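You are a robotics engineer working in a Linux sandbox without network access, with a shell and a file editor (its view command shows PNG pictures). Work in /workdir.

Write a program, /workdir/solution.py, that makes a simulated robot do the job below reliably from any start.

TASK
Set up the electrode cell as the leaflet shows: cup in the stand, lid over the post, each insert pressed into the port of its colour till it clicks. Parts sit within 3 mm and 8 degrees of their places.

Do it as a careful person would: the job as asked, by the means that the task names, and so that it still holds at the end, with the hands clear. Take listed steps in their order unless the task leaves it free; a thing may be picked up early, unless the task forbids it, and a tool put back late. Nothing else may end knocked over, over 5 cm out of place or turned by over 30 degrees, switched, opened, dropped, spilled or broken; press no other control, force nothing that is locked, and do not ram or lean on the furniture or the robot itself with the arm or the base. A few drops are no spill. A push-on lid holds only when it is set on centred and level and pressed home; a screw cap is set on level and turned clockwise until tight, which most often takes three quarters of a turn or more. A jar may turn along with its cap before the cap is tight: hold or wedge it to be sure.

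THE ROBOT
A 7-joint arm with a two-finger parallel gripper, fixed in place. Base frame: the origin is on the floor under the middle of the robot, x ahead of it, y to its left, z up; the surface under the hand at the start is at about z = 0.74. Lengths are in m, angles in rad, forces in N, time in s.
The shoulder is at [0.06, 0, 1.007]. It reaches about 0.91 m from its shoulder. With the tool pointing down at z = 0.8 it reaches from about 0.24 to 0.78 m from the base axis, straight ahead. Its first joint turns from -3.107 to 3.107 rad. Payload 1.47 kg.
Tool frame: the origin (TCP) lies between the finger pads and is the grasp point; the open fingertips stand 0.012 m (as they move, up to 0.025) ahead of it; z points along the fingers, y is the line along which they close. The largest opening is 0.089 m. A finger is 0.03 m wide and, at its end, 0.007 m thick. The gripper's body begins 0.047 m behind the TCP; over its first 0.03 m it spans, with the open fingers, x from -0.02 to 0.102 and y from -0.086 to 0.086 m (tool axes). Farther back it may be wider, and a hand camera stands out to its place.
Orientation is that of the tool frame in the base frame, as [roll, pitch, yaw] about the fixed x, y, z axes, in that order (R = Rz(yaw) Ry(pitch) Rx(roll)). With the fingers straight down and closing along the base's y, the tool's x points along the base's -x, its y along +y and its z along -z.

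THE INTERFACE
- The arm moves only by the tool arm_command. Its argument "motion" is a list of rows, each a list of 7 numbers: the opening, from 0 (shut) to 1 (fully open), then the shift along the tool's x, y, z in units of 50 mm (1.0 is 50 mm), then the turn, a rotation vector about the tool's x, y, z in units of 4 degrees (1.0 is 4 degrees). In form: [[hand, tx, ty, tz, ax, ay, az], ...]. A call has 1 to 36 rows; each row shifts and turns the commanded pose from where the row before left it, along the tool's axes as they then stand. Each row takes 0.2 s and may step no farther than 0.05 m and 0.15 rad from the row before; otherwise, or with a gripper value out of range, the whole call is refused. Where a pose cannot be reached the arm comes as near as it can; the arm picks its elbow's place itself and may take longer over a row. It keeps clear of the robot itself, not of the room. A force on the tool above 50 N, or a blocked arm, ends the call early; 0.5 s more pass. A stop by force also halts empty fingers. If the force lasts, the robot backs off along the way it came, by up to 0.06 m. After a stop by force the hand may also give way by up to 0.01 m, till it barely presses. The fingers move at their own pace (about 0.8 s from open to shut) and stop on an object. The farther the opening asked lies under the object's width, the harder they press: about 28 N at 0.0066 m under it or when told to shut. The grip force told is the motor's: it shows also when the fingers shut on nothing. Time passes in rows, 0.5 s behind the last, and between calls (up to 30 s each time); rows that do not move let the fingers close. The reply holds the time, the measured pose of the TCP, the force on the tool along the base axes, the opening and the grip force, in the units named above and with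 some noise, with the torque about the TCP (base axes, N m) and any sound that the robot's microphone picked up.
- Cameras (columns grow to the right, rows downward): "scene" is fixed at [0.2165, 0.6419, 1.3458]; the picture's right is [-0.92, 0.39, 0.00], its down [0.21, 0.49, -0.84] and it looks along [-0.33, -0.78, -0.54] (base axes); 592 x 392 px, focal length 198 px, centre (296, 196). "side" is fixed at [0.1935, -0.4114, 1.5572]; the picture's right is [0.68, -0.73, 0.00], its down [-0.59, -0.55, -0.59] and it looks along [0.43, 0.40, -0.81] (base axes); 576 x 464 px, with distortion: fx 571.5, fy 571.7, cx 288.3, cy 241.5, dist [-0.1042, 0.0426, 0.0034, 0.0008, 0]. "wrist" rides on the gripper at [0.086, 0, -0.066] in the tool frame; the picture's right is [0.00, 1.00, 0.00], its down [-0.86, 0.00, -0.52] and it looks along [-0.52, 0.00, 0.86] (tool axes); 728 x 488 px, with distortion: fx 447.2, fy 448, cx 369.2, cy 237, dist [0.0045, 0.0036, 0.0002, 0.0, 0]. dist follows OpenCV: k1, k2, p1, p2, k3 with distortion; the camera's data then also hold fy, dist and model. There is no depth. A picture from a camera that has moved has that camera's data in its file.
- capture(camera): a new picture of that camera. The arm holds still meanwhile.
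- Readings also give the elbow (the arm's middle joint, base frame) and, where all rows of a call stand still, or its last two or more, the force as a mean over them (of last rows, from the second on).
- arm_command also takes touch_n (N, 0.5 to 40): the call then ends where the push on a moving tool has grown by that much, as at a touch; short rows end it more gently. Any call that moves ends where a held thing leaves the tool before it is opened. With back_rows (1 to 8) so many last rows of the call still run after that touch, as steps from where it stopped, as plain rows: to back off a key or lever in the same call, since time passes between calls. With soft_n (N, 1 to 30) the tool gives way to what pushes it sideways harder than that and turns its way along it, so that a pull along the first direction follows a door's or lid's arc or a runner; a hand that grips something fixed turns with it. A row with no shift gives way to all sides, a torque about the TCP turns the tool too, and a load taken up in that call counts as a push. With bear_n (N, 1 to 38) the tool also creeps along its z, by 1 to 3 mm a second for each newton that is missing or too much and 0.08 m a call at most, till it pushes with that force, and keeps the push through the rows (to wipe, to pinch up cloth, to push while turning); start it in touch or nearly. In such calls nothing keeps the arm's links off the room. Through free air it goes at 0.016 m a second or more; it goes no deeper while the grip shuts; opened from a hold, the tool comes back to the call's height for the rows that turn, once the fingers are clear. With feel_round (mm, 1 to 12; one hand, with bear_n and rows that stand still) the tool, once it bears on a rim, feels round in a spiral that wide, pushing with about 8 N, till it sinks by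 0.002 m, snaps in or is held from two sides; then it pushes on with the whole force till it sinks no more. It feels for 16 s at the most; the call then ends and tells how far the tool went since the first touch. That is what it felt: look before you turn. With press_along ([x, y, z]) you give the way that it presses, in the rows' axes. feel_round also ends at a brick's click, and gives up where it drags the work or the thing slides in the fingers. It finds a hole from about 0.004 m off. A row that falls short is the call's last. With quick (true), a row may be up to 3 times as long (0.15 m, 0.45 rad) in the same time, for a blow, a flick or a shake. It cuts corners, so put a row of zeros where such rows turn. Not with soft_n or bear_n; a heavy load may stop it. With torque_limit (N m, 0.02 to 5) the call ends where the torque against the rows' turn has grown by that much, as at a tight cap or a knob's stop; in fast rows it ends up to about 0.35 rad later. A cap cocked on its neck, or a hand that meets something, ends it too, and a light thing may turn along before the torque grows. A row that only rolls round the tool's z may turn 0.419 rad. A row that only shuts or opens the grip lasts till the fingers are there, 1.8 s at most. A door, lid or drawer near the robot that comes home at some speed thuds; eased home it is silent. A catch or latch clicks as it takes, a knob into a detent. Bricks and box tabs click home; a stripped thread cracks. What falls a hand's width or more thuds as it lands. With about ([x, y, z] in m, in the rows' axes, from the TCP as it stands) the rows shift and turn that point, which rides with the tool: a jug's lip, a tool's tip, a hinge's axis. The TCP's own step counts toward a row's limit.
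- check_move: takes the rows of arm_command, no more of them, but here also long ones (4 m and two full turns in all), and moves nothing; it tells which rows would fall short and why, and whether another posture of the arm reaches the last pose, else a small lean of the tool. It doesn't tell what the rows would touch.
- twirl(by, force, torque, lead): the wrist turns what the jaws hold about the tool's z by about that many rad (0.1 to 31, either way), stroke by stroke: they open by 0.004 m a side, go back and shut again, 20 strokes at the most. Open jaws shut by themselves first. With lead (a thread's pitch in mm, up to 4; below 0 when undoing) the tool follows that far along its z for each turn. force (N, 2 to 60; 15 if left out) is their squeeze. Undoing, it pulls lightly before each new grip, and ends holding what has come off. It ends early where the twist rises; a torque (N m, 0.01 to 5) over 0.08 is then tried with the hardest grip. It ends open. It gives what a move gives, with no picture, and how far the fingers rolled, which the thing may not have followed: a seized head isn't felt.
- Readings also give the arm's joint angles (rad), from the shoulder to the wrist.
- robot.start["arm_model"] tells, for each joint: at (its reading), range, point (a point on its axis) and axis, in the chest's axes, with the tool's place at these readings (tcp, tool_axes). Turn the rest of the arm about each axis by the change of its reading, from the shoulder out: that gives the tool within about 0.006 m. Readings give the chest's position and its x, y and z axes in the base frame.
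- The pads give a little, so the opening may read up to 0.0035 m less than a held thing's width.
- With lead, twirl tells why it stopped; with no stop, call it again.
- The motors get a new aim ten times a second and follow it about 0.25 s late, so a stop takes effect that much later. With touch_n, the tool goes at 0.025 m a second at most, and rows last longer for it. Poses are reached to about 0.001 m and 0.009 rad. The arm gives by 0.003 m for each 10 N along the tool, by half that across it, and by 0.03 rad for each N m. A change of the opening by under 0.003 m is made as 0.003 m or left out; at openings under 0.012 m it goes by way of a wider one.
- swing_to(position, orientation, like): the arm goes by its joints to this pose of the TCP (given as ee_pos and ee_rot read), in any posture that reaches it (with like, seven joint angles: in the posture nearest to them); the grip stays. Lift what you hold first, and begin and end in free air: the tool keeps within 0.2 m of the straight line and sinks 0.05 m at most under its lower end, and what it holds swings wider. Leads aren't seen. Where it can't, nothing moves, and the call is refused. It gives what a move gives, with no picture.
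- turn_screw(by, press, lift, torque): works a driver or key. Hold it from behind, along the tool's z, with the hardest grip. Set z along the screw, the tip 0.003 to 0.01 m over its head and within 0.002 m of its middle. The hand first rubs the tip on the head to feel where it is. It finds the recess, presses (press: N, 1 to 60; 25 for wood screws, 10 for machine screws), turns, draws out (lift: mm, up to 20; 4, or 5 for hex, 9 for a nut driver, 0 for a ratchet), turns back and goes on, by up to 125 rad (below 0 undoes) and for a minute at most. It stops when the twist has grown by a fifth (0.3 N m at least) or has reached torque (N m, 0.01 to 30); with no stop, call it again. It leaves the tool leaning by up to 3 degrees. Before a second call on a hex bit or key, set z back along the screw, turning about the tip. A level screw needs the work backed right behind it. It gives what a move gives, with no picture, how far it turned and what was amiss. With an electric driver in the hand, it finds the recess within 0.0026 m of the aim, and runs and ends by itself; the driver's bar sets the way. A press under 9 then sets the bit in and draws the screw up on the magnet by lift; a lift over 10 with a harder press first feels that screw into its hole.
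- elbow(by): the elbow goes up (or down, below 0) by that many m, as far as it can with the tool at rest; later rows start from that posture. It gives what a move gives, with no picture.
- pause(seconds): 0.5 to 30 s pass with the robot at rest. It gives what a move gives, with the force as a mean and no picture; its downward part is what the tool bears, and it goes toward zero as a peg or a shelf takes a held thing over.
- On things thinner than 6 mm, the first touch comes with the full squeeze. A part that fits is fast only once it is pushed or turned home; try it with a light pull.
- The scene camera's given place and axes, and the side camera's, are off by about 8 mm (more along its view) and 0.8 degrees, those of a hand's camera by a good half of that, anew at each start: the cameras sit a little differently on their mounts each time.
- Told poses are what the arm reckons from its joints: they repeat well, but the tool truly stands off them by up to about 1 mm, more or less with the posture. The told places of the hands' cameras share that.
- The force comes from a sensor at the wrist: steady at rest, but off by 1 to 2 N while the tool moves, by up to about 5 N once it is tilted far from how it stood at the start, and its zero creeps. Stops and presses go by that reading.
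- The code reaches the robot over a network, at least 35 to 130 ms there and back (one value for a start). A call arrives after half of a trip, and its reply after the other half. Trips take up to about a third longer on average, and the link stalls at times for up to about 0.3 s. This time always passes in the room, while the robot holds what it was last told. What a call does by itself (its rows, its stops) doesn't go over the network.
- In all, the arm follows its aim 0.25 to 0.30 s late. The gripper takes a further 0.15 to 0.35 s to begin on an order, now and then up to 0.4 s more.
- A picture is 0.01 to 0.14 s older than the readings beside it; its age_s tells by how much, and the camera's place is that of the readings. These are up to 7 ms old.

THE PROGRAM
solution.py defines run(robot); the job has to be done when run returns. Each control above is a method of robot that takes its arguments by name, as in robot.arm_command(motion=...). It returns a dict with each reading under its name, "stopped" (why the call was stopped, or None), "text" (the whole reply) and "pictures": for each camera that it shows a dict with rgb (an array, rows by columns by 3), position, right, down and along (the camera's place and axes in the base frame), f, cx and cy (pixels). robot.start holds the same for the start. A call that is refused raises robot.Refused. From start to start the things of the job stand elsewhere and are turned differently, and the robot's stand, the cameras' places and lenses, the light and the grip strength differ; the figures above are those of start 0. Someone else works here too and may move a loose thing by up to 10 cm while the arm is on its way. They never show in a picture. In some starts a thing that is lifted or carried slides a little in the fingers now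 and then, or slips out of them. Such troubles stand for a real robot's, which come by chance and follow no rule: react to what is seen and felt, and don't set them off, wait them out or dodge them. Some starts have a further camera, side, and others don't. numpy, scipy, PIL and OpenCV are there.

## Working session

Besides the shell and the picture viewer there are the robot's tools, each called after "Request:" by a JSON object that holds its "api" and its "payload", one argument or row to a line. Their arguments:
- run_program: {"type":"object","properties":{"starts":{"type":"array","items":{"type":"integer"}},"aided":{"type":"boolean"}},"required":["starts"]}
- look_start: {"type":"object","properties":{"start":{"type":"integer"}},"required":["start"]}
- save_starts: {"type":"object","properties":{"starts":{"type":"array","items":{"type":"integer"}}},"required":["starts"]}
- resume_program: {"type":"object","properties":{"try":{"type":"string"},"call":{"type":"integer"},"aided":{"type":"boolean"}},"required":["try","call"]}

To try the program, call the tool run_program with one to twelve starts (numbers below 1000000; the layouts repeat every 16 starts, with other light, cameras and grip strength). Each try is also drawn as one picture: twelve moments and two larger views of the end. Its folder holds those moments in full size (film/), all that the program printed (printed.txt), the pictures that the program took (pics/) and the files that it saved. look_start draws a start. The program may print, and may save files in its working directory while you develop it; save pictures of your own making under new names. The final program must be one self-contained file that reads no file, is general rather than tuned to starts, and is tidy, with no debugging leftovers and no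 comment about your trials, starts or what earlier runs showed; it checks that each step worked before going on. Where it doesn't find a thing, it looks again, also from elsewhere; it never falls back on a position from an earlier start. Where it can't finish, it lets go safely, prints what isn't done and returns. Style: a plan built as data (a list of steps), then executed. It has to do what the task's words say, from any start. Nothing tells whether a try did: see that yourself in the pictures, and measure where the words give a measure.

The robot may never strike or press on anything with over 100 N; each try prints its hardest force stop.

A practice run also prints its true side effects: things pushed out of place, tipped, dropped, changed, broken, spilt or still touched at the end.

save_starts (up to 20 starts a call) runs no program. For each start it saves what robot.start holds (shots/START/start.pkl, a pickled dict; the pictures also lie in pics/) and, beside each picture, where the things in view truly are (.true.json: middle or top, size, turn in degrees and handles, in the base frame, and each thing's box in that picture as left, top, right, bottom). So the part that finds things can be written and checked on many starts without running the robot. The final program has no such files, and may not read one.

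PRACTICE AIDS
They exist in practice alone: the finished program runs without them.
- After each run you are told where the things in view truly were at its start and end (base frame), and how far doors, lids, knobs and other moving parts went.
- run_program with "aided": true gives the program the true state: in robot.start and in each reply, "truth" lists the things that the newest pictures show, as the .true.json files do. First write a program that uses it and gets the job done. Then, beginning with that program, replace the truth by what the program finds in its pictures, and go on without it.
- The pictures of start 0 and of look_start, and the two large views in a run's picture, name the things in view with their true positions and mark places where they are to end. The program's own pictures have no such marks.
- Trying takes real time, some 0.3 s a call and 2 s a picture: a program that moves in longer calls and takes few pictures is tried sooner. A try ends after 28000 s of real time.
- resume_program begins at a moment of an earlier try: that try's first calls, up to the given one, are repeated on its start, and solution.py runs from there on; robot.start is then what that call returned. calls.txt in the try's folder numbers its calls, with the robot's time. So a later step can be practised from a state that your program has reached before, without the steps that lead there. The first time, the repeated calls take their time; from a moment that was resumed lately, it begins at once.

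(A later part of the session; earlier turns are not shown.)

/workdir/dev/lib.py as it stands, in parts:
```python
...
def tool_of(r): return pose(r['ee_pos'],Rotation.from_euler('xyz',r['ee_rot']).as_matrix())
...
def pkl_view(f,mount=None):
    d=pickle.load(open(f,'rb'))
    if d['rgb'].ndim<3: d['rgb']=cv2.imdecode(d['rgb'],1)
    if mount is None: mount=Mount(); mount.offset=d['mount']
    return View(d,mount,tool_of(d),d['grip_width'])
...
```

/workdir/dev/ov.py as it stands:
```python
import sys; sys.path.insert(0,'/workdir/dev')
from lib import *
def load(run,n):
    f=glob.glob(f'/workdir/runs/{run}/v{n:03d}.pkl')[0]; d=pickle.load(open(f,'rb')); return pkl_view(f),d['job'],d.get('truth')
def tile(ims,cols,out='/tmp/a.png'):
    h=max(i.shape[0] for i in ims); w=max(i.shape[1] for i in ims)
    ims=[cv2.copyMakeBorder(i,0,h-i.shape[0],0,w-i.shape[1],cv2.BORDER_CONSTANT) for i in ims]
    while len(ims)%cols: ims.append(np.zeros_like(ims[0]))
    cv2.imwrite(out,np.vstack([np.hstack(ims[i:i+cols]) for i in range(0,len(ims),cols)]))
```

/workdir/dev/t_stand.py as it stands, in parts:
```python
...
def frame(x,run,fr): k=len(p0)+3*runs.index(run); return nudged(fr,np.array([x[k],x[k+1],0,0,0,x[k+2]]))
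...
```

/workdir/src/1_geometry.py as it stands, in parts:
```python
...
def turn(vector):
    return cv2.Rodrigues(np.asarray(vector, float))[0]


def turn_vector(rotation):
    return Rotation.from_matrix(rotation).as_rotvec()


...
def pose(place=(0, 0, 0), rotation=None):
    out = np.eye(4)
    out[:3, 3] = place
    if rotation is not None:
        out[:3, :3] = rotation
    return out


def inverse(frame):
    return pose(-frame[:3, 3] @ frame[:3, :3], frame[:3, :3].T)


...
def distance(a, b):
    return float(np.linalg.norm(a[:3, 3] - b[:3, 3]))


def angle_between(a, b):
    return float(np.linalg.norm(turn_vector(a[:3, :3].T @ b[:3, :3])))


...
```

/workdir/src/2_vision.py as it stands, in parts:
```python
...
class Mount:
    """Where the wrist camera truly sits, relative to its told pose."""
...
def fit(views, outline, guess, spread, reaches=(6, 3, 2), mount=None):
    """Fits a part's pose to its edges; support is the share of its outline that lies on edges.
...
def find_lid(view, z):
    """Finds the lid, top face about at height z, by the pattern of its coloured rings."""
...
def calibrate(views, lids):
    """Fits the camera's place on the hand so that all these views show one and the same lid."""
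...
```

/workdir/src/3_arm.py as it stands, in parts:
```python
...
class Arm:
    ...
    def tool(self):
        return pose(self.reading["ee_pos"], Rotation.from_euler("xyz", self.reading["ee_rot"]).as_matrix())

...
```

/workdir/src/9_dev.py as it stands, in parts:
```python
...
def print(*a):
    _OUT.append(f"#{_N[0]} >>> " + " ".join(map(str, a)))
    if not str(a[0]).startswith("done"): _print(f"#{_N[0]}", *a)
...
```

View /tmp/a.png

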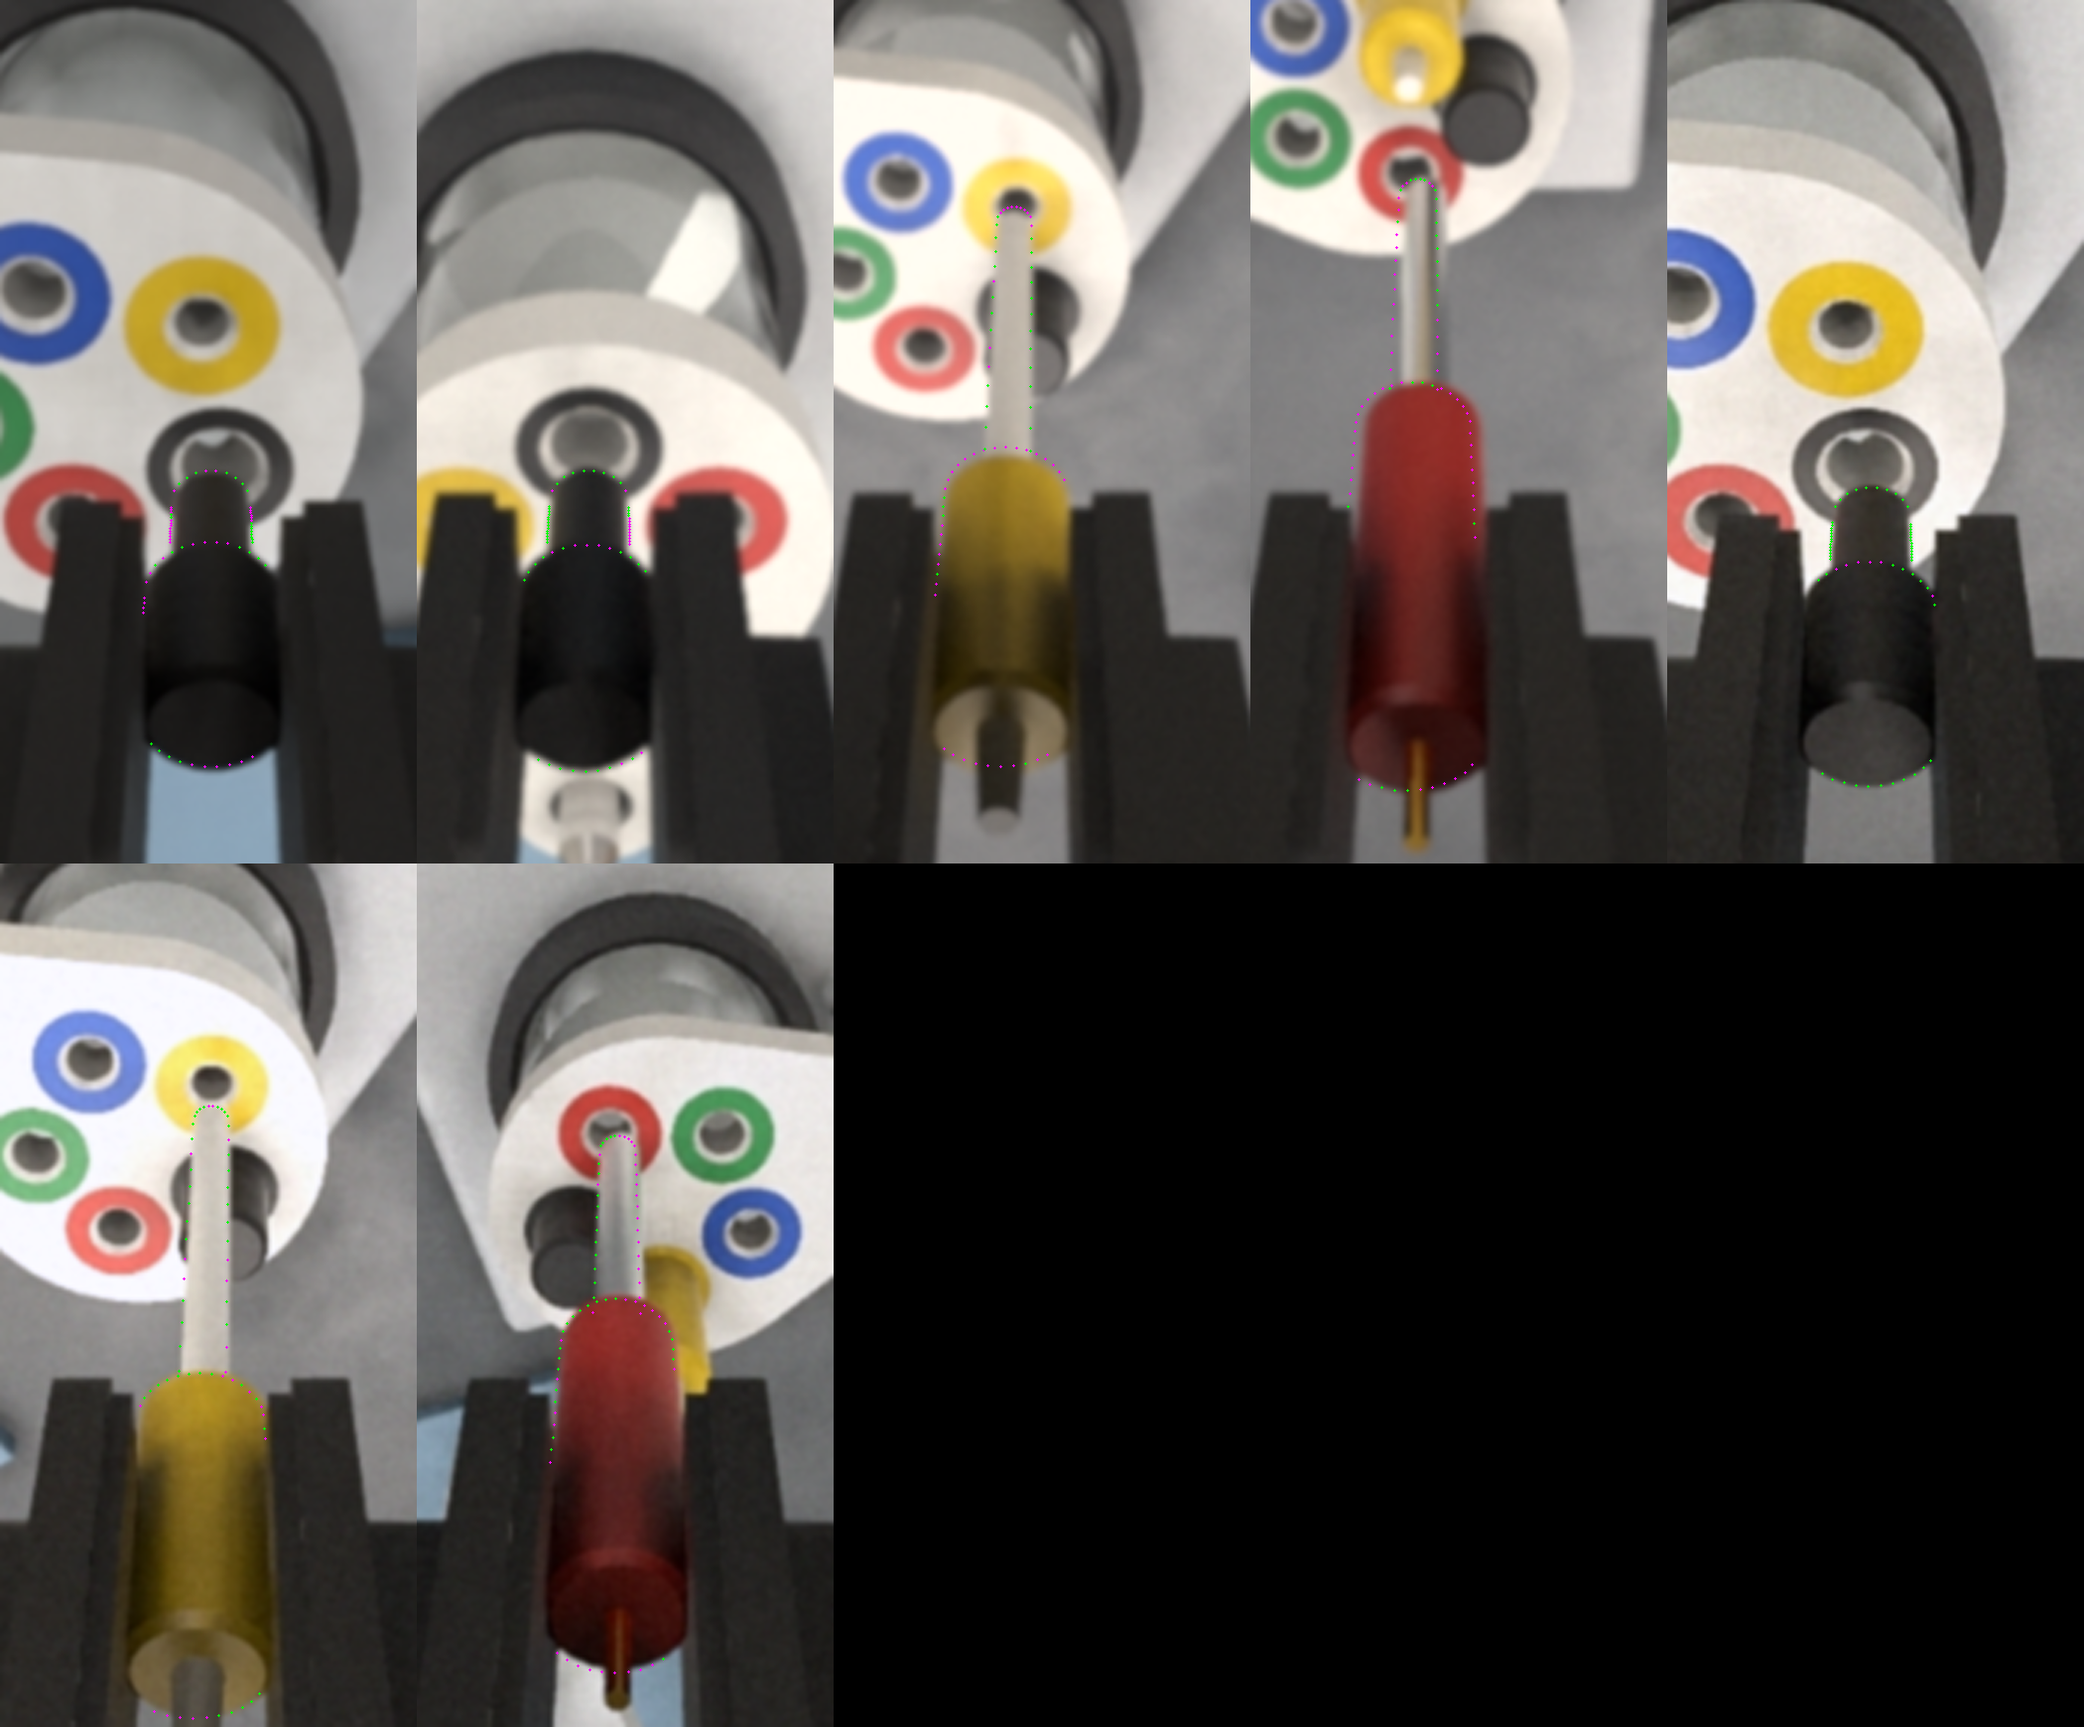

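```bash
cd /workdir/dev; export OMP_NUM_THREADS=1; cat > /tmp/t.py <<'E'
import sys; sys.path.insert(0,'/workdir/dev')
from ov import *
np.set_printoptions(suppress=True,linewidth=200)
for run in ['007_start2']:
    fs=sorted(glob.glob(f'/workdir/runs/{run}/v*.pkl')); ns=[int(f[-7:-4]) for f in fs]
    L=pickle.load(open(f'/workdir/runs/{run}/log.pkl','rb'))
    print([ (k,v) for k,v in L[2][2].items() if k!='truth'])
    for n in ns[:45]:
        v,j,tr=load(run,n); S=inverse(v.tool)@v.told
        if n==ns[0]: S0=S; d=pickle.load(open(fs[0],'rb')); print({k:v for k,v in d.items() if k not in('rgb','job','truth')})
        D=S@inverse(S0)
        print(n,np.round(S[:3,3]*1e3,2),np.round(turn_vector(D[:3,:3])*1e3,1),len(L[n-2][1].get('motion',[])),[k for k in L[n-2][1] if k!='motion'])
E
python3 /tmp/t.py
```

```text
[('stopped', None), ('text', 'taken'), ('taken', '')]
{'position': array([0.6569, 0.351 , 1.1186]), 'right': array([ 0.5072, -0.8618,  0.0027]), 'down': array([-0.8465, -0.4977,  0.1889]), 'along': array([-0.1615, -0.0982, -0.982 ]), 'f': 447.2, 'cx': 369.2, 'cy': 237.0, 'fy': 448.0, 'dist': array([0.0045, 0.0036, 0.0002, 0.    , 0.    ]), 'model': 'radial', 'age_s': 0.016, 'ee_pos': [0.6071, 0.322, 1.0275], 'ee_rot': [3.14, -0.353, 0.532], 'grip_width': 0.0888, 'mount': array([[1., 0., 0., 0.],
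       [0., 1., 0., 0.],
       [0., 0., 1., 0.],
       [0., 0., 0., 1.]])}
3 [ 85.57   0.37 -65.56] [0. 0. 0.] 25 []
5 [ 85.89   0.43 -65.38] [1.  0.8 0.5] 9 []
7 [ 85.97   0.83 -65.58] [1.  1.2 1.3] 9 []
9 [ 85.55   0.11 -65.68] [ 0.4  1.2 -0.4] 17 []
11 [ 85.68  -0.1  -65.71] [ 0.4 -0.4  1.1] 12 []
13 [ 86.38  -0.41 -65.97] [1.5 0.2 0.7] 16 []
15 [ 85.58   0.59 -65.92] [ 1.4 -0.  -0.5] 26 []
17 [ 85.86   0.14 -65.94] [1.3 0.7 0.2] 8 []
19 [ 87.47  -0.11 -65.48] [ 0.7 -0.8 -0.7] 21 []
21 [ 86.45   0.48 -65.5 ] [1.5 1.4 0.3] 16 []
23 [ 85.97   0.13 -65.6 ] [ 0.1 -0.6  0.2] 12 []
26 [ 86.31   0.87 -65.37] [ 0.5 -0.2  1.2] 10 []
31 [ 86.     0.47 -65.47] [0.6 0.5 0.9] 7 []
34 [ 85.83  -0.36 -65.26] [ 0.4 -0.8  0.4] 11 []
36 [ 85.87   0.42 -65.49] [1.2 0.5 0.9] 13 []
38 [ 85.84  -0.11 -65.2 ] [ 0.3 -0.8  1. ] 13 []
41 [ 86.03  -0.16 -65.3 ] [ 0.4 -1.4  1.4] 18 ['touch_n']
45 [ 85.58   0.37 -65.45] [ 1.7  0.2 -0.7] 3 []
48 [ 85.88  -0.15 -65.17] [-0.3 -0.8 -0.2] 18 ['touch_n']
57 [ 85.88  -0.15 -65.37] [-0.2 -0.2 -0.1] 8 []
64 [ 86.18   0.55 -65.5 ] [ 0.8 -0.5  1.2] 3 []
69 [ 86.12   0.63 -65.6 ] [-0.2  0.5  1.5] 7 []
73 [ 86.28  -0.37 -65.57] [-0.  -0.4  0.9] 5 ['touch_n']
82 [ 86.1   -0.49 -65.37] [-0.3 -0.2  1. ] 8 []
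84 [ 85.81   0.39 -65.61] [ 1.   0.8 -0.7] 16 []
88 [ 87.02   0.46 -65.46] [ 3.  -1.1 -0.4] 12 ['touch_n']
93 [ 86.88   0.24 -65.26] [ 0.8 -1.1  1.4] 6 []
97 [ 86.99   0.19 -65.39] [ 0.9 -0.4  1. ] 15 ['touch_n']
105 [ 87.05   0.38 -65.42] [ 0.8 -1.2  1.1] 3 []
113 [ 86.99   0.36 -65.31] [ 1.4 -0.1  1.5] 3 []
122 [ 86.85   0.54 -65.35] [ 1.7 -0.6  1.1] 3 []
138 [ 86.84   0.36 -65.31] [2.3 0.8 1.5] 8 []
141 [ 87.19   0.15 -65.51] [2.3 0.7 0.2] 4 ['touch_n']
161 [ 86.9    0.03 -65.25] [ 1.  -0.9  0.9] 9 ['touch_n']
166 [ 86.99   0.47 -65.15] [ 0.9 -1.3  0.6] 10 []
172 [ 85.8    0.47 -65.45] [0.3 0.8 1.3] 3 []
182 [ 85.92   0.52 -65.44] [1.  0.2 0.8] 8 []
185 [ 85.92   0.52 -65.44] [1.4 0.2 0.6] 3 []
208 [ 86.07  -0.3  -65.47] [-0.6 -0.1  1.6] 7 ['touch_n']
213 [ 86.07  -0.17 -65.47] [1.  0.2 1.5] 10 []
217 [ 86.04   0.74 -65.67] [1.  0.7 0.7] 15 ['touch_n']
227 [ 86.43   0.35 -65.17] [ 1.7  0.1 -0.1] 8 []
230 [ 86.23   0.05 -65.52] [ 0.8  1.  -0.3] 3 []
235 [ 86.31   0.68 -65.21] [0.8 0.4 0.2] 10 []
239 [ 86.35   0.41 -65.75] [0.8 0.3 0.6] 12 ['touch_n']
```

```bash
cd /workdir/dev; export OMP_NUM_THREADS=1; cat > /tmp/t.py <<'E'
import sys; sys.path.insert(0,'/workdir/dev')
from ov import *
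np.set_printoptions(suppress=True,linewidth=200)
for run in ['007_start2','007_start12']:
    L=pickle.load(open(f'/workdir/runs/{run}/log.pkl','rb'))
    Ss=[]
    for i,(name,kw,r) in enumerate(L):
        if name=='capture':
            v,_,_=load(run,i+1); Ss.append(inverse(v.tool)@v.told)
    S=pose(np.median([s[:3,3] for s in Ss],0),Rotation.from_matrix([s[:3,:3] for s in Ss]).mean().as_matrix()); print(S[:3,3])
    aim=None; prev=None; out=[]
    for i,(name,kw,r) in enumerate(L):
        if name=='capture':
            v,_,_=load(run,i+1); c=v.told@inverse(S)
            if prev is not None:
                pa,pe,pc=prev
                e=(v.tool@inverse(inverse(pa)@aim)); 
                da=(inverse(pa)@aim)
                de=(v.tool-pe@da)[:3,3]*1e3; dc=(c-pc@da)[:3,3]*1e3
                de2=((v.tool-pe)[:3,3]-(aim-pa)[:3,3])*1e3; dc2=((c-pc)[:3,3]-(aim-pa)[:3,3])*1e3
                print(i+1,round(distance(pa,aim)*1e3),round(np.degrees(angle_between(pa,aim))),np.round(de2,2),np.round(dc2,2), np.round((v.tool-aim)[:3,3]*1e3,2), np.round((c-aim)[:3,3]*1e3,2))
            prev=(aim.copy(),v.tool,c)
        elif name=='arm_command':
            if aim is None: aim=tool_of(r); continue
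            for row in kw['motion']:
                aim=aim@pose(np.array(row[1:4])*.05,turn(np.radians(4)*np.array(row[4:])))
            if r['stopped'] or 'reach' in r['text']: aim=tool_of(r); prev=None
        else: aim=tool_of(r); prev=None
E
python3 /tmp/t.py
```

```text
[ 0.08609947  0.000391   -0.0654611 ]
5 254 23 [-0.78 -0.09  0.5 ] [-0.46  0.2   0.4 ] [-0.8   0.16  0.56] [-0.89  0.11  0.37]
7 263 27 [ 0.59  0.43 -0.5 ] [ 0.51  0.15 -0.31] [-0.21  0.59  0.06] [-0.38  0.26  0.06]
9 598 60 [ 0.12 -0.48  0.06] [-0.19 -0.34  0.03] [-0.09  0.11  0.12] [-0.57 -0.08  0.09]
11 193 58 [-0.    0.08  0.17] [ 0.05 -0.33  0.24] [-0.09  0.18  0.29] [-0.52 -0.4   0.33]
13 89 69 [ 0.56 -0.41 -0.04] [ 0.28 -0.41  0.35] [ 0.47 -0.23  0.26] [-0.24 -0.81  0.68]
15 70 132 [-0.35  0.41  0.15] [-0.13  0.45 -0.26] [0.13 0.18 0.4 ] [-0.37 -0.37  0.42]
17 88 37 [-0.16 -0.5  -0.28] [0.04 0.17 0.11] [-0.04 -0.32  0.12] [-0.34 -0.2   0.53]
19 55 127 [-0.3   0.31  0.69] [ 0.18 -1.16  0.11] [-0.34 -0.01  0.81] [-0.16 -1.36  0.64]
21 86 68 [0.15 0.39 0.08] [0.24 1.4  0.4 ] [-0.18  0.37  0.89] [0.08 0.04 1.04]
23 189 58 [ 0.15 -0.42 -0.03] [-0.37  0.03 -0.05] [-0.04 -0.05  0.86] [-0.29  0.06  0.99]
26 302 17 [-0.51  0.37 -0.19] [ 0.05 -0.12 -0.4 ] [-0.55  0.33  0.66] [-0.24 -0.05  0.59]
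31 11 0 [ 0.52 -0.37  0.36] [ 0.17 -0.08  0.4 ] [-0.02 -0.04  1.02] [-0.07 -0.14  0.99]
34 318 60 [-0.19  0.36 -0.43] [-0.9   0.33 -0.53] [-0.22  0.32  0.59] [-0.97  0.19  0.46]
36 92 63 [-0.3  -0.31  0.27] [ 0.28 -0.22  0.32] [-0.51  0.01  0.86] [-0.69 -0.03  0.78]
38 90 63 [ 0.1   0.84 -0.35] [-0.28  0.69 -0.46] [-0.41  0.84  0.51] [-0.97  0.66  0.32]
41 77 0 [ 0.37 -0.22  0.24] [ 0.31 -0.04  0.39] [-0.05  0.63  0.75] [-0.66  0.62  0.71]
45 165 63 [-0.23  0.06  0.57] [-0.06 -0.09  0.41] [-0.28  0.69  1.32] [-0.72  0.53  1.12]
48 166 63 [0.33 0.06 0.52] [0.33 0.05 0.5 ] [0.05 0.75 1.84] [-0.39  0.58  1.62]
64 166 71 [ 0.26 -0.27 -0.96] [ 0.76 -0.26 -0.81] [ 0.87 -0.82 -1.06] [ 0.93 -0.93 -0.98]
69 10 0 [ 0.06 -0.2   0.25] [ 0.07 -0.32  0.27] [ 0.94 -1.02 -0.81] [ 1.01 -1.24 -0.71]
73 173 94 [-0.15  0.37 -0.19] [-0.96  0.66 -0.14] [ 0.78 -0.64 -1.  ] [ 0.05 -0.59 -0.86]
84 123 85 [ 0.04  0.32 -0.5 ] [ 0.65  0.29 -0.42] [ 0.46 -0.55 -0.69] [ 0.24 -0.71 -0.69]
88 343 92 [-0.24  0.12  0.12] [ 0.18 -0.54  0.21] [ 0.22 -0.43 -0.58] [ 0.42 -1.25 -0.48]
93 20 0 [ 0.12 -0.13  1.22] [0.3  0.06 1.02] [ 0.34 -0.56  0.64] [ 0.72 -1.19  0.54]
97 305 7 [-0.64 -0.07 -0.32] [-0.67 -0.25 -0.22] [-0.31 -0.63  0.33] [ 0.05 -1.44  0.32]
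141 5 4 [-0.55  0.33  0.18] [-0.38  0.02  0.32] [-1.03  0.14 -0.83] [-0.54 -0.93 -0.86]
166 28 0 [-0.32 -0.04  1.25] [-0.75 -0.22  1.18] [-1.41  0.11  1.76] [-1.27 -0.7   1.57]
172 284 114 [ 1.7   0.58 -1.71] [ 1.41  1.18 -1.6 ] [0.29 0.68 0.05] [ 0.14  0.49 -0.03]
185 2 0 [ 0.64  0.43 -0.2 ] [ 0.64  0.44 -0.2 ] [ 0.05  0.85 -0.6 ] [-0.02  0.67 -0.63]
213 24 0 [ 0.02 -0.69  0.78] [ 0.05 -0.66  0.75] [-0.28 -0.37 -0.17] [-0.9  -0.56 -0.17]
217 245 97 [ 0.55 -0.58  1.73] [ 1.2  -0.73  1.89] [ 0.27 -0.95  1.56] [ 0.3  -1.29  1.71]
230 6 5 [-0.45  0.27 -0.22] [-0.62  0.49  0.06] [-0.47 -0.36 -0.52] [-0.31 -0.08 -0.53]
235 25 0 [0.2  0.61 0.88] [0.35 0.04 0.63] [-0.26  0.25  0.36] [ 0.04 -0.04  0.1 ]
239 10 7 [ 0.06 -0.48 -1.14] [ 0.03 -0.17 -0.62] [-0.21 -0.23 -0.78] [ 0.07 -0.21 -0.52]
254 1 1 [-1.95 -1.92  0.35] [-2.04 -2.15  0.16] [-2.18 -1.91 -0.07] [-2.14 -2.1  -0.31]
256 6 3 [0.05 0.65 0.39] [0.09 0.84 0.62] [-2.12 -1.26  0.32] [-2.05 -1.26  0.31]
270 5 3 [ 0.35  0.49 -0.23] [ 0.52  0.69 -0.13] [ 0.04 -0.25 -0.52] [ 0.21 -0.2  -0.53]
275 25 0 [-0.06 -0.33  0.49] [-0.09 -0.79  0.51] [-0.01 -0.58 -0.04] [ 0.12 -0.99 -0.03]
279 10 6 [ 0.21  0.71 -0.48] [ 0.35  1.07 -0.62] [ 0.19  0.13 -0.52] [ 0.47  0.08 -0.65]
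292 11 4 [-0.28 -0.04 -0.36] [-0.33 -0.02 -0.15] [ 0.28 -0.15 -0.26] [ 0.27 -0.12 -0.21]
294 3 3 [0.49 0.06 0.06] [ 0.49 -0.28  0.02] [ 0.77 -0.09 -0.19] [ 0.76 -0.4  -0.19]
[ 0.08652472  0.00040118 -0.06523519]
5 254 23 [-0.14  0.55  0.1 ] [-0.19  0.38  0.4 ] [-0.17  0.2  -0.11] [0.02 0.42 0.  ]
7 263 27 [-0.2  -0.29  0.8 ] [ 0.31 -0.2   0.68] [-0.37 -0.09  0.69] [0.32 0.22 0.68]
9 548 50 [ 0.44  0.24 -1.05] [ 0.16 -0.21 -1.15] [ 0.07  0.15 -0.36] [ 0.48  0.01 -0.47]
11 193 59 [-0.13 -0.76  0.7 ] [-0.08 -1.15  0.58] [-0.06 -0.62  0.34] [ 0.4  -1.13  0.11]
13 92 69 [-0.23  0.17 -0.26] [-0.31  0.3   0.04] [-0.29 -0.45  0.08] [ 0.08 -0.83  0.14]
15 66 132 [ 0.72  0.32 -0.08] [ 0.26  0.77 -0.62] [ 0.43 -0.13  0.  ] [ 0.34 -0.06 -0.47]
17 81 37 [ 0.   -0.36  0.44] [ 0.33 -0.26  0.81] [ 0.43 -0.49  0.45] [ 0.67 -0.32  0.33]
19 57 126 [-0.14 -0.66  0.14] [ 0.8  -1.13  0.29] [ 0.29 -1.15  0.59] [ 1.47 -1.45  0.62]
21 95 69 [-0.08  1.05 -0.14] [-0.4   1.79 -0.29] [ 0.21 -0.11  0.44] [1.07 0.34 0.34]
23 193 59 [ 0.6  -0.68 -0.07] [-0.08 -0.91  0.32] [ 0.81 -0.79  0.37] [ 0.99 -0.57  0.66]
25 258 21 [-0.14  0.43 -0.27] [-0.19  0.16 -0.7 ] [ 0.67 -0.36  0.09] [ 0.8  -0.41 -0.04]
27 254 23 [-1.14 -0.05  0.5 ] [-1.04  0.38  0.42] [-0.47 -0.4   0.59] [-0.24 -0.03  0.38]
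29 263 27 [-0.1  -0.69 -0.5 ] [-0.17 -0.47 -0.38] [-0.57 -1.09  0.09] [-0.41 -0.49  0.01]
32 154 45 [-0.66  0.59  0.6 ] [-0.5  -0.18  0.84] [-1.23 -0.5   0.69] [-0.91 -0.68  0.84]
34 314 44 [ 1.2   0.63 -0.27] [ 0.73 -0.03 -0.47] [-0.04  0.12  0.42] [-0.18 -0.71  0.38]
39 378 41 [ 0.56 -0.49 -0.42] [ 1.06  0.51 -0.5 ] [ 0.52 -0.37  0.  ] [ 0.89 -0.19 -0.12]
44 10 0 [ 0.25  0.3  -0.01] [0.48 0.01 0.16] [ 0.77 -0.06 -0.01] [ 1.37 -0.18  0.04]
48 256 0 [-0.48 -0.15 -0.05] [-1.15 -0.06 -0.1 ] [ 0.3  -0.22 -0.06] [ 0.22 -0.24 -0.06]
51 77 0 [ 0.62  0.16 -0.46] [ 0.84 -0.14 -0.38] [ 0.91 -0.05 -0.52] [ 1.06 -0.39 -0.44]
66 157 65 [ 1.02  0.2  -1.54] [ 1.06  0.34 -1.2 ] [-0.17  0.18 -1.54] [ 0.43  0.42 -1.3 ]
71 10 0 [-0.35  0.26  0.74] [-0.06  0.25  0.54] [-0.52  0.44 -0.8 ] [ 0.37  0.68 -0.76]
75 164 43 [-0.15  0.19  0.42] [-0.35 -0.09  0.37] [-0.67  0.63 -0.38] [ 0.02  0.59 -0.39]
87 124 20 [-0.06  0.03  0.18] [-0.15  0.06 -0.01] [-0.59 -0.65 -0.52] [-0.22 -0.48 -0.75]
91 296 84 [ 1.86 -0.18  0.57] [ 2.34 -0.38  1.22] [ 1.27 -0.83  0.05] [ 2.12 -0.87  0.47]
96 20 0 [-0.3   0.1   0.62] [-0.17 -0.01  0.09] [ 0.97 -0.73  0.66] [ 1.95 -0.88  0.56]
100 265 23 [-1.24 -0.38 -0.4 ] [-1.17 -0.2  -0.24] [-0.27 -1.11  0.26] [ 0.78 -1.07  0.32]
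114 4 5 [-0.23  0.6  -0.02] [0.04 0.58 0.  ] [-0.89  0.65 -1.02] [ 0.05  0.82 -0.8 ]
136 29 0 [0.17 0.32 1.26] [0.07 0.12 1.06] [0.53 0.95 0.54] [1.65 0.98 0.47]
140 218 24 [-0.85 -0.17  0.31] [-1.07 -0.2   0.4 ] [-0.32  0.78  0.85] [0.58 0.78 0.86]
155 2 166 [ 0.31  0.72 -0.38] [ 0.01  0.   -0.33] [0.86 0.54 0.12] [1.52 0.09 0.19]
159 3 15 [-0.3  -0.54  0.03] [-0.61 -0.45 -0.15] [0.56 0.   0.14] [ 0.91 -0.36  0.04]
178 5 3 [0.27 0.34 0.08] [-0.02  0.27  0.21] [ 0.29  0.49 -0.19] [ 0.56  0.17 -0.11]
215 25 0 [0.19 0.73 0.4 ] [0.08 0.54 0.34] [0.09 0.28 0.18] [ 0.38 -0.25  0.04]
219 213 25 [-0.42 -0.48 -0.03] [-0.31 -0.2   0.06] [-0.33 -0.2   0.15] [ 0.08 -0.45  0.1 ]
221 2 2 [ 0.52 -0.05  0.24] [ 0.43 -0.17  0.35] [ 0.19 -0.26  0.39] [ 0.51 -0.62  0.45]
235 6 5 [ 0.47  0.14 -0.03] [0.21 0.26 0.03] [-0.11 -0.52  0.37] [-0.1  -0.75  0.28]
241 27 0 [-0.13 -0.94 -0.57] [ 0.09 -1.11 -0.56] [-0.23 -1.46 -0.2 ] [-0.01 -1.86 -0.28]
243 8 1 [-0.16  0.69 -0.37] [-0.06  0.63 -0.37] [-0.39 -0.77 -0.57] [-0.08 -1.23 -0.65]
257 2 2 [ 0.16 -0.45  0.09] [0.12 0.05 0.22] [-0.25  0.28 -0.71] [-0.18  0.08 -0.64]
262 26 0 [-0.48 -0.98  0.13] [-0.19 -1.07  0.02] [-0.73 -0.7  -0.58] [-0.37 -0.99 -0.62]
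266 7 16 [-0.36  0.02  0.97] [-0.59 -0.04  0.75] [-1.08 -0.68  0.39] [-0.96 -1.03  0.13]
270 5 15 [-0.28 -0.43 -0.55] [-0.13 -0.36 -0.02] [-1.36 -1.11 -0.16] [-1.09 -1.39  0.11]
```

```bash
cd /workdir/dev; export OMP_NUM_THREADS=1; cat > /tmp/t.py <<'E'
import sys; sys.path.insert(0,'/workdir/dev')
from ov import *
np.set_printoptions(suppress=True,linewidth=200)
for run in ['007_start1','007_start2','007_start3','007_start12']:
    ns=[int(f[-7:-4]) for f in sorted(glob.glob(f'/workdir/runs/{run}/v*.pkl'))]
    for mode in 'abc':
        m=Mount(); vs=[pkl_view(f'/workdir/runs/{run}/v{n:03d}.pkl',m) for n in ns[3:11]]
        Ss=[inverse(v.tool)@v.told for v in vs]
        S=pose(np.mean([s[:3,3] for s in Ss],0),Rotation.from_matrix([s[:3,:3] for s in Ss]).mean().as_matrix())
        if mode=='b':
            for v in vs: v.told=v.tool@S
        if mode=='c':
            for v in vs: v.told=pose((v.tool@S)[:3,3],v.told[:3,:3])
        lids=[find_lid(v,.767) for v in vs]; ok=[i for i,l in enumerate(lids) if l]
        vs=[vs[i] for i in ok]; s=calibrate(vs,[lids[i].frame for i in ok])
        per=np.array([(fit([v],lid_outline,s.frame,[.01,.01,1e-5,1e-4,1e-4,1e-4],(3,2)).frame-s.frame)[:2,3]*1e3 for v in vs])
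        print(run,mode,len(vs),round(s.support,3),np.round(s.frame[:3,3]*1e3,1),np.round(m.offset[:3,3]*1e3,1),np.round(turn_vector(m.offset[:3,:3])*1e3,1),np.round(np.sqrt((per**2).mean()),2),np.round(S[:3,3]*1e3,1))
E
python3 /tmp/t.py
```

```text
007_start1 a 8 0.859 [514.7 237.1 765.7] [-0.2 -0.8 -1.6] [ 3.7 -4.1  3.6] 0.36 [ 85.9  -0.1 -65.6]
007_start1 b 8 0.813 [515.1 237.1 766.3] [ 0.5 -0.9 -2.1] [ 3.7 -6.3  4. ] 0.41 [ 85.9  -0.1 -65.6]
007_start1 c 8 0.805 [515.1 237.  766.7] [ 0.4 -1.1 -2.6] [ 2.3 -5.8  3.5] 0.4 [ 85.9  -0.1 -65.6]
007_start2 a 8 0.95 [606.5 285.7 767. ] [ 2.2 -1.4 -1.8] [-6.2  9.4  1.4] 0.15 [ 86.1   0.1 -65.7]
007_start2 b 8 0.936 [606.6 286.3 767.6] [ 2.  -1.4 -2.3] [-6.1  9.3  0.2] 0.16 [ 86.1   0.1 -65.7]
007_start2 c 8 0.949 [606.6 286.3 767.6] [ 2.4 -1.4 -2.5] [-6.1  7.5  2.2] 0.15 [ 86.1   0.1 -65.7]
007_start3 a 8 0.983 [609.  233.5 766.4] [-2.5  3.9 -7.4] [ 3.7  6.7 -6.3] 0.12 [ 86.4  -0.1 -65.3]
007_start3 b 8 0.97 [608.9 233.  767. ] [-2.   3.6 -8.6] [ 1.2  5.5 -5.7] 0.13 [ 86.4  -0.1 -65.3]
007_start3 c 8 0.937 [608.9 233.  766.8] [-1.8  4.3 -8. ] [ 4.3  5.  -5.7] 0.16 [ 86.4  -0.1 -65.3]
007_start12 a 8 0.988 [714.1 234.3 766.6] [ 1.7 -3.8 -2.8] [ -9.4 -10.2   0.4] 0.11 [ 86.4   0.2 -65.2]
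007_start12 b 8 0.987 [713.4 234.4 767.3] [ 1.5 -3.7 -3.7] [-11.3 -10.1  -0.4] 0.1 [ 86.4   0.2 -65.2]
007_start12 c 8 0.984 [713.3 234.5 767.3] [ 1.5 -3.1 -3.8] [-8.7 -9.8 -0.9] 0.13 [ 86.4   0.2 -65.2]
```

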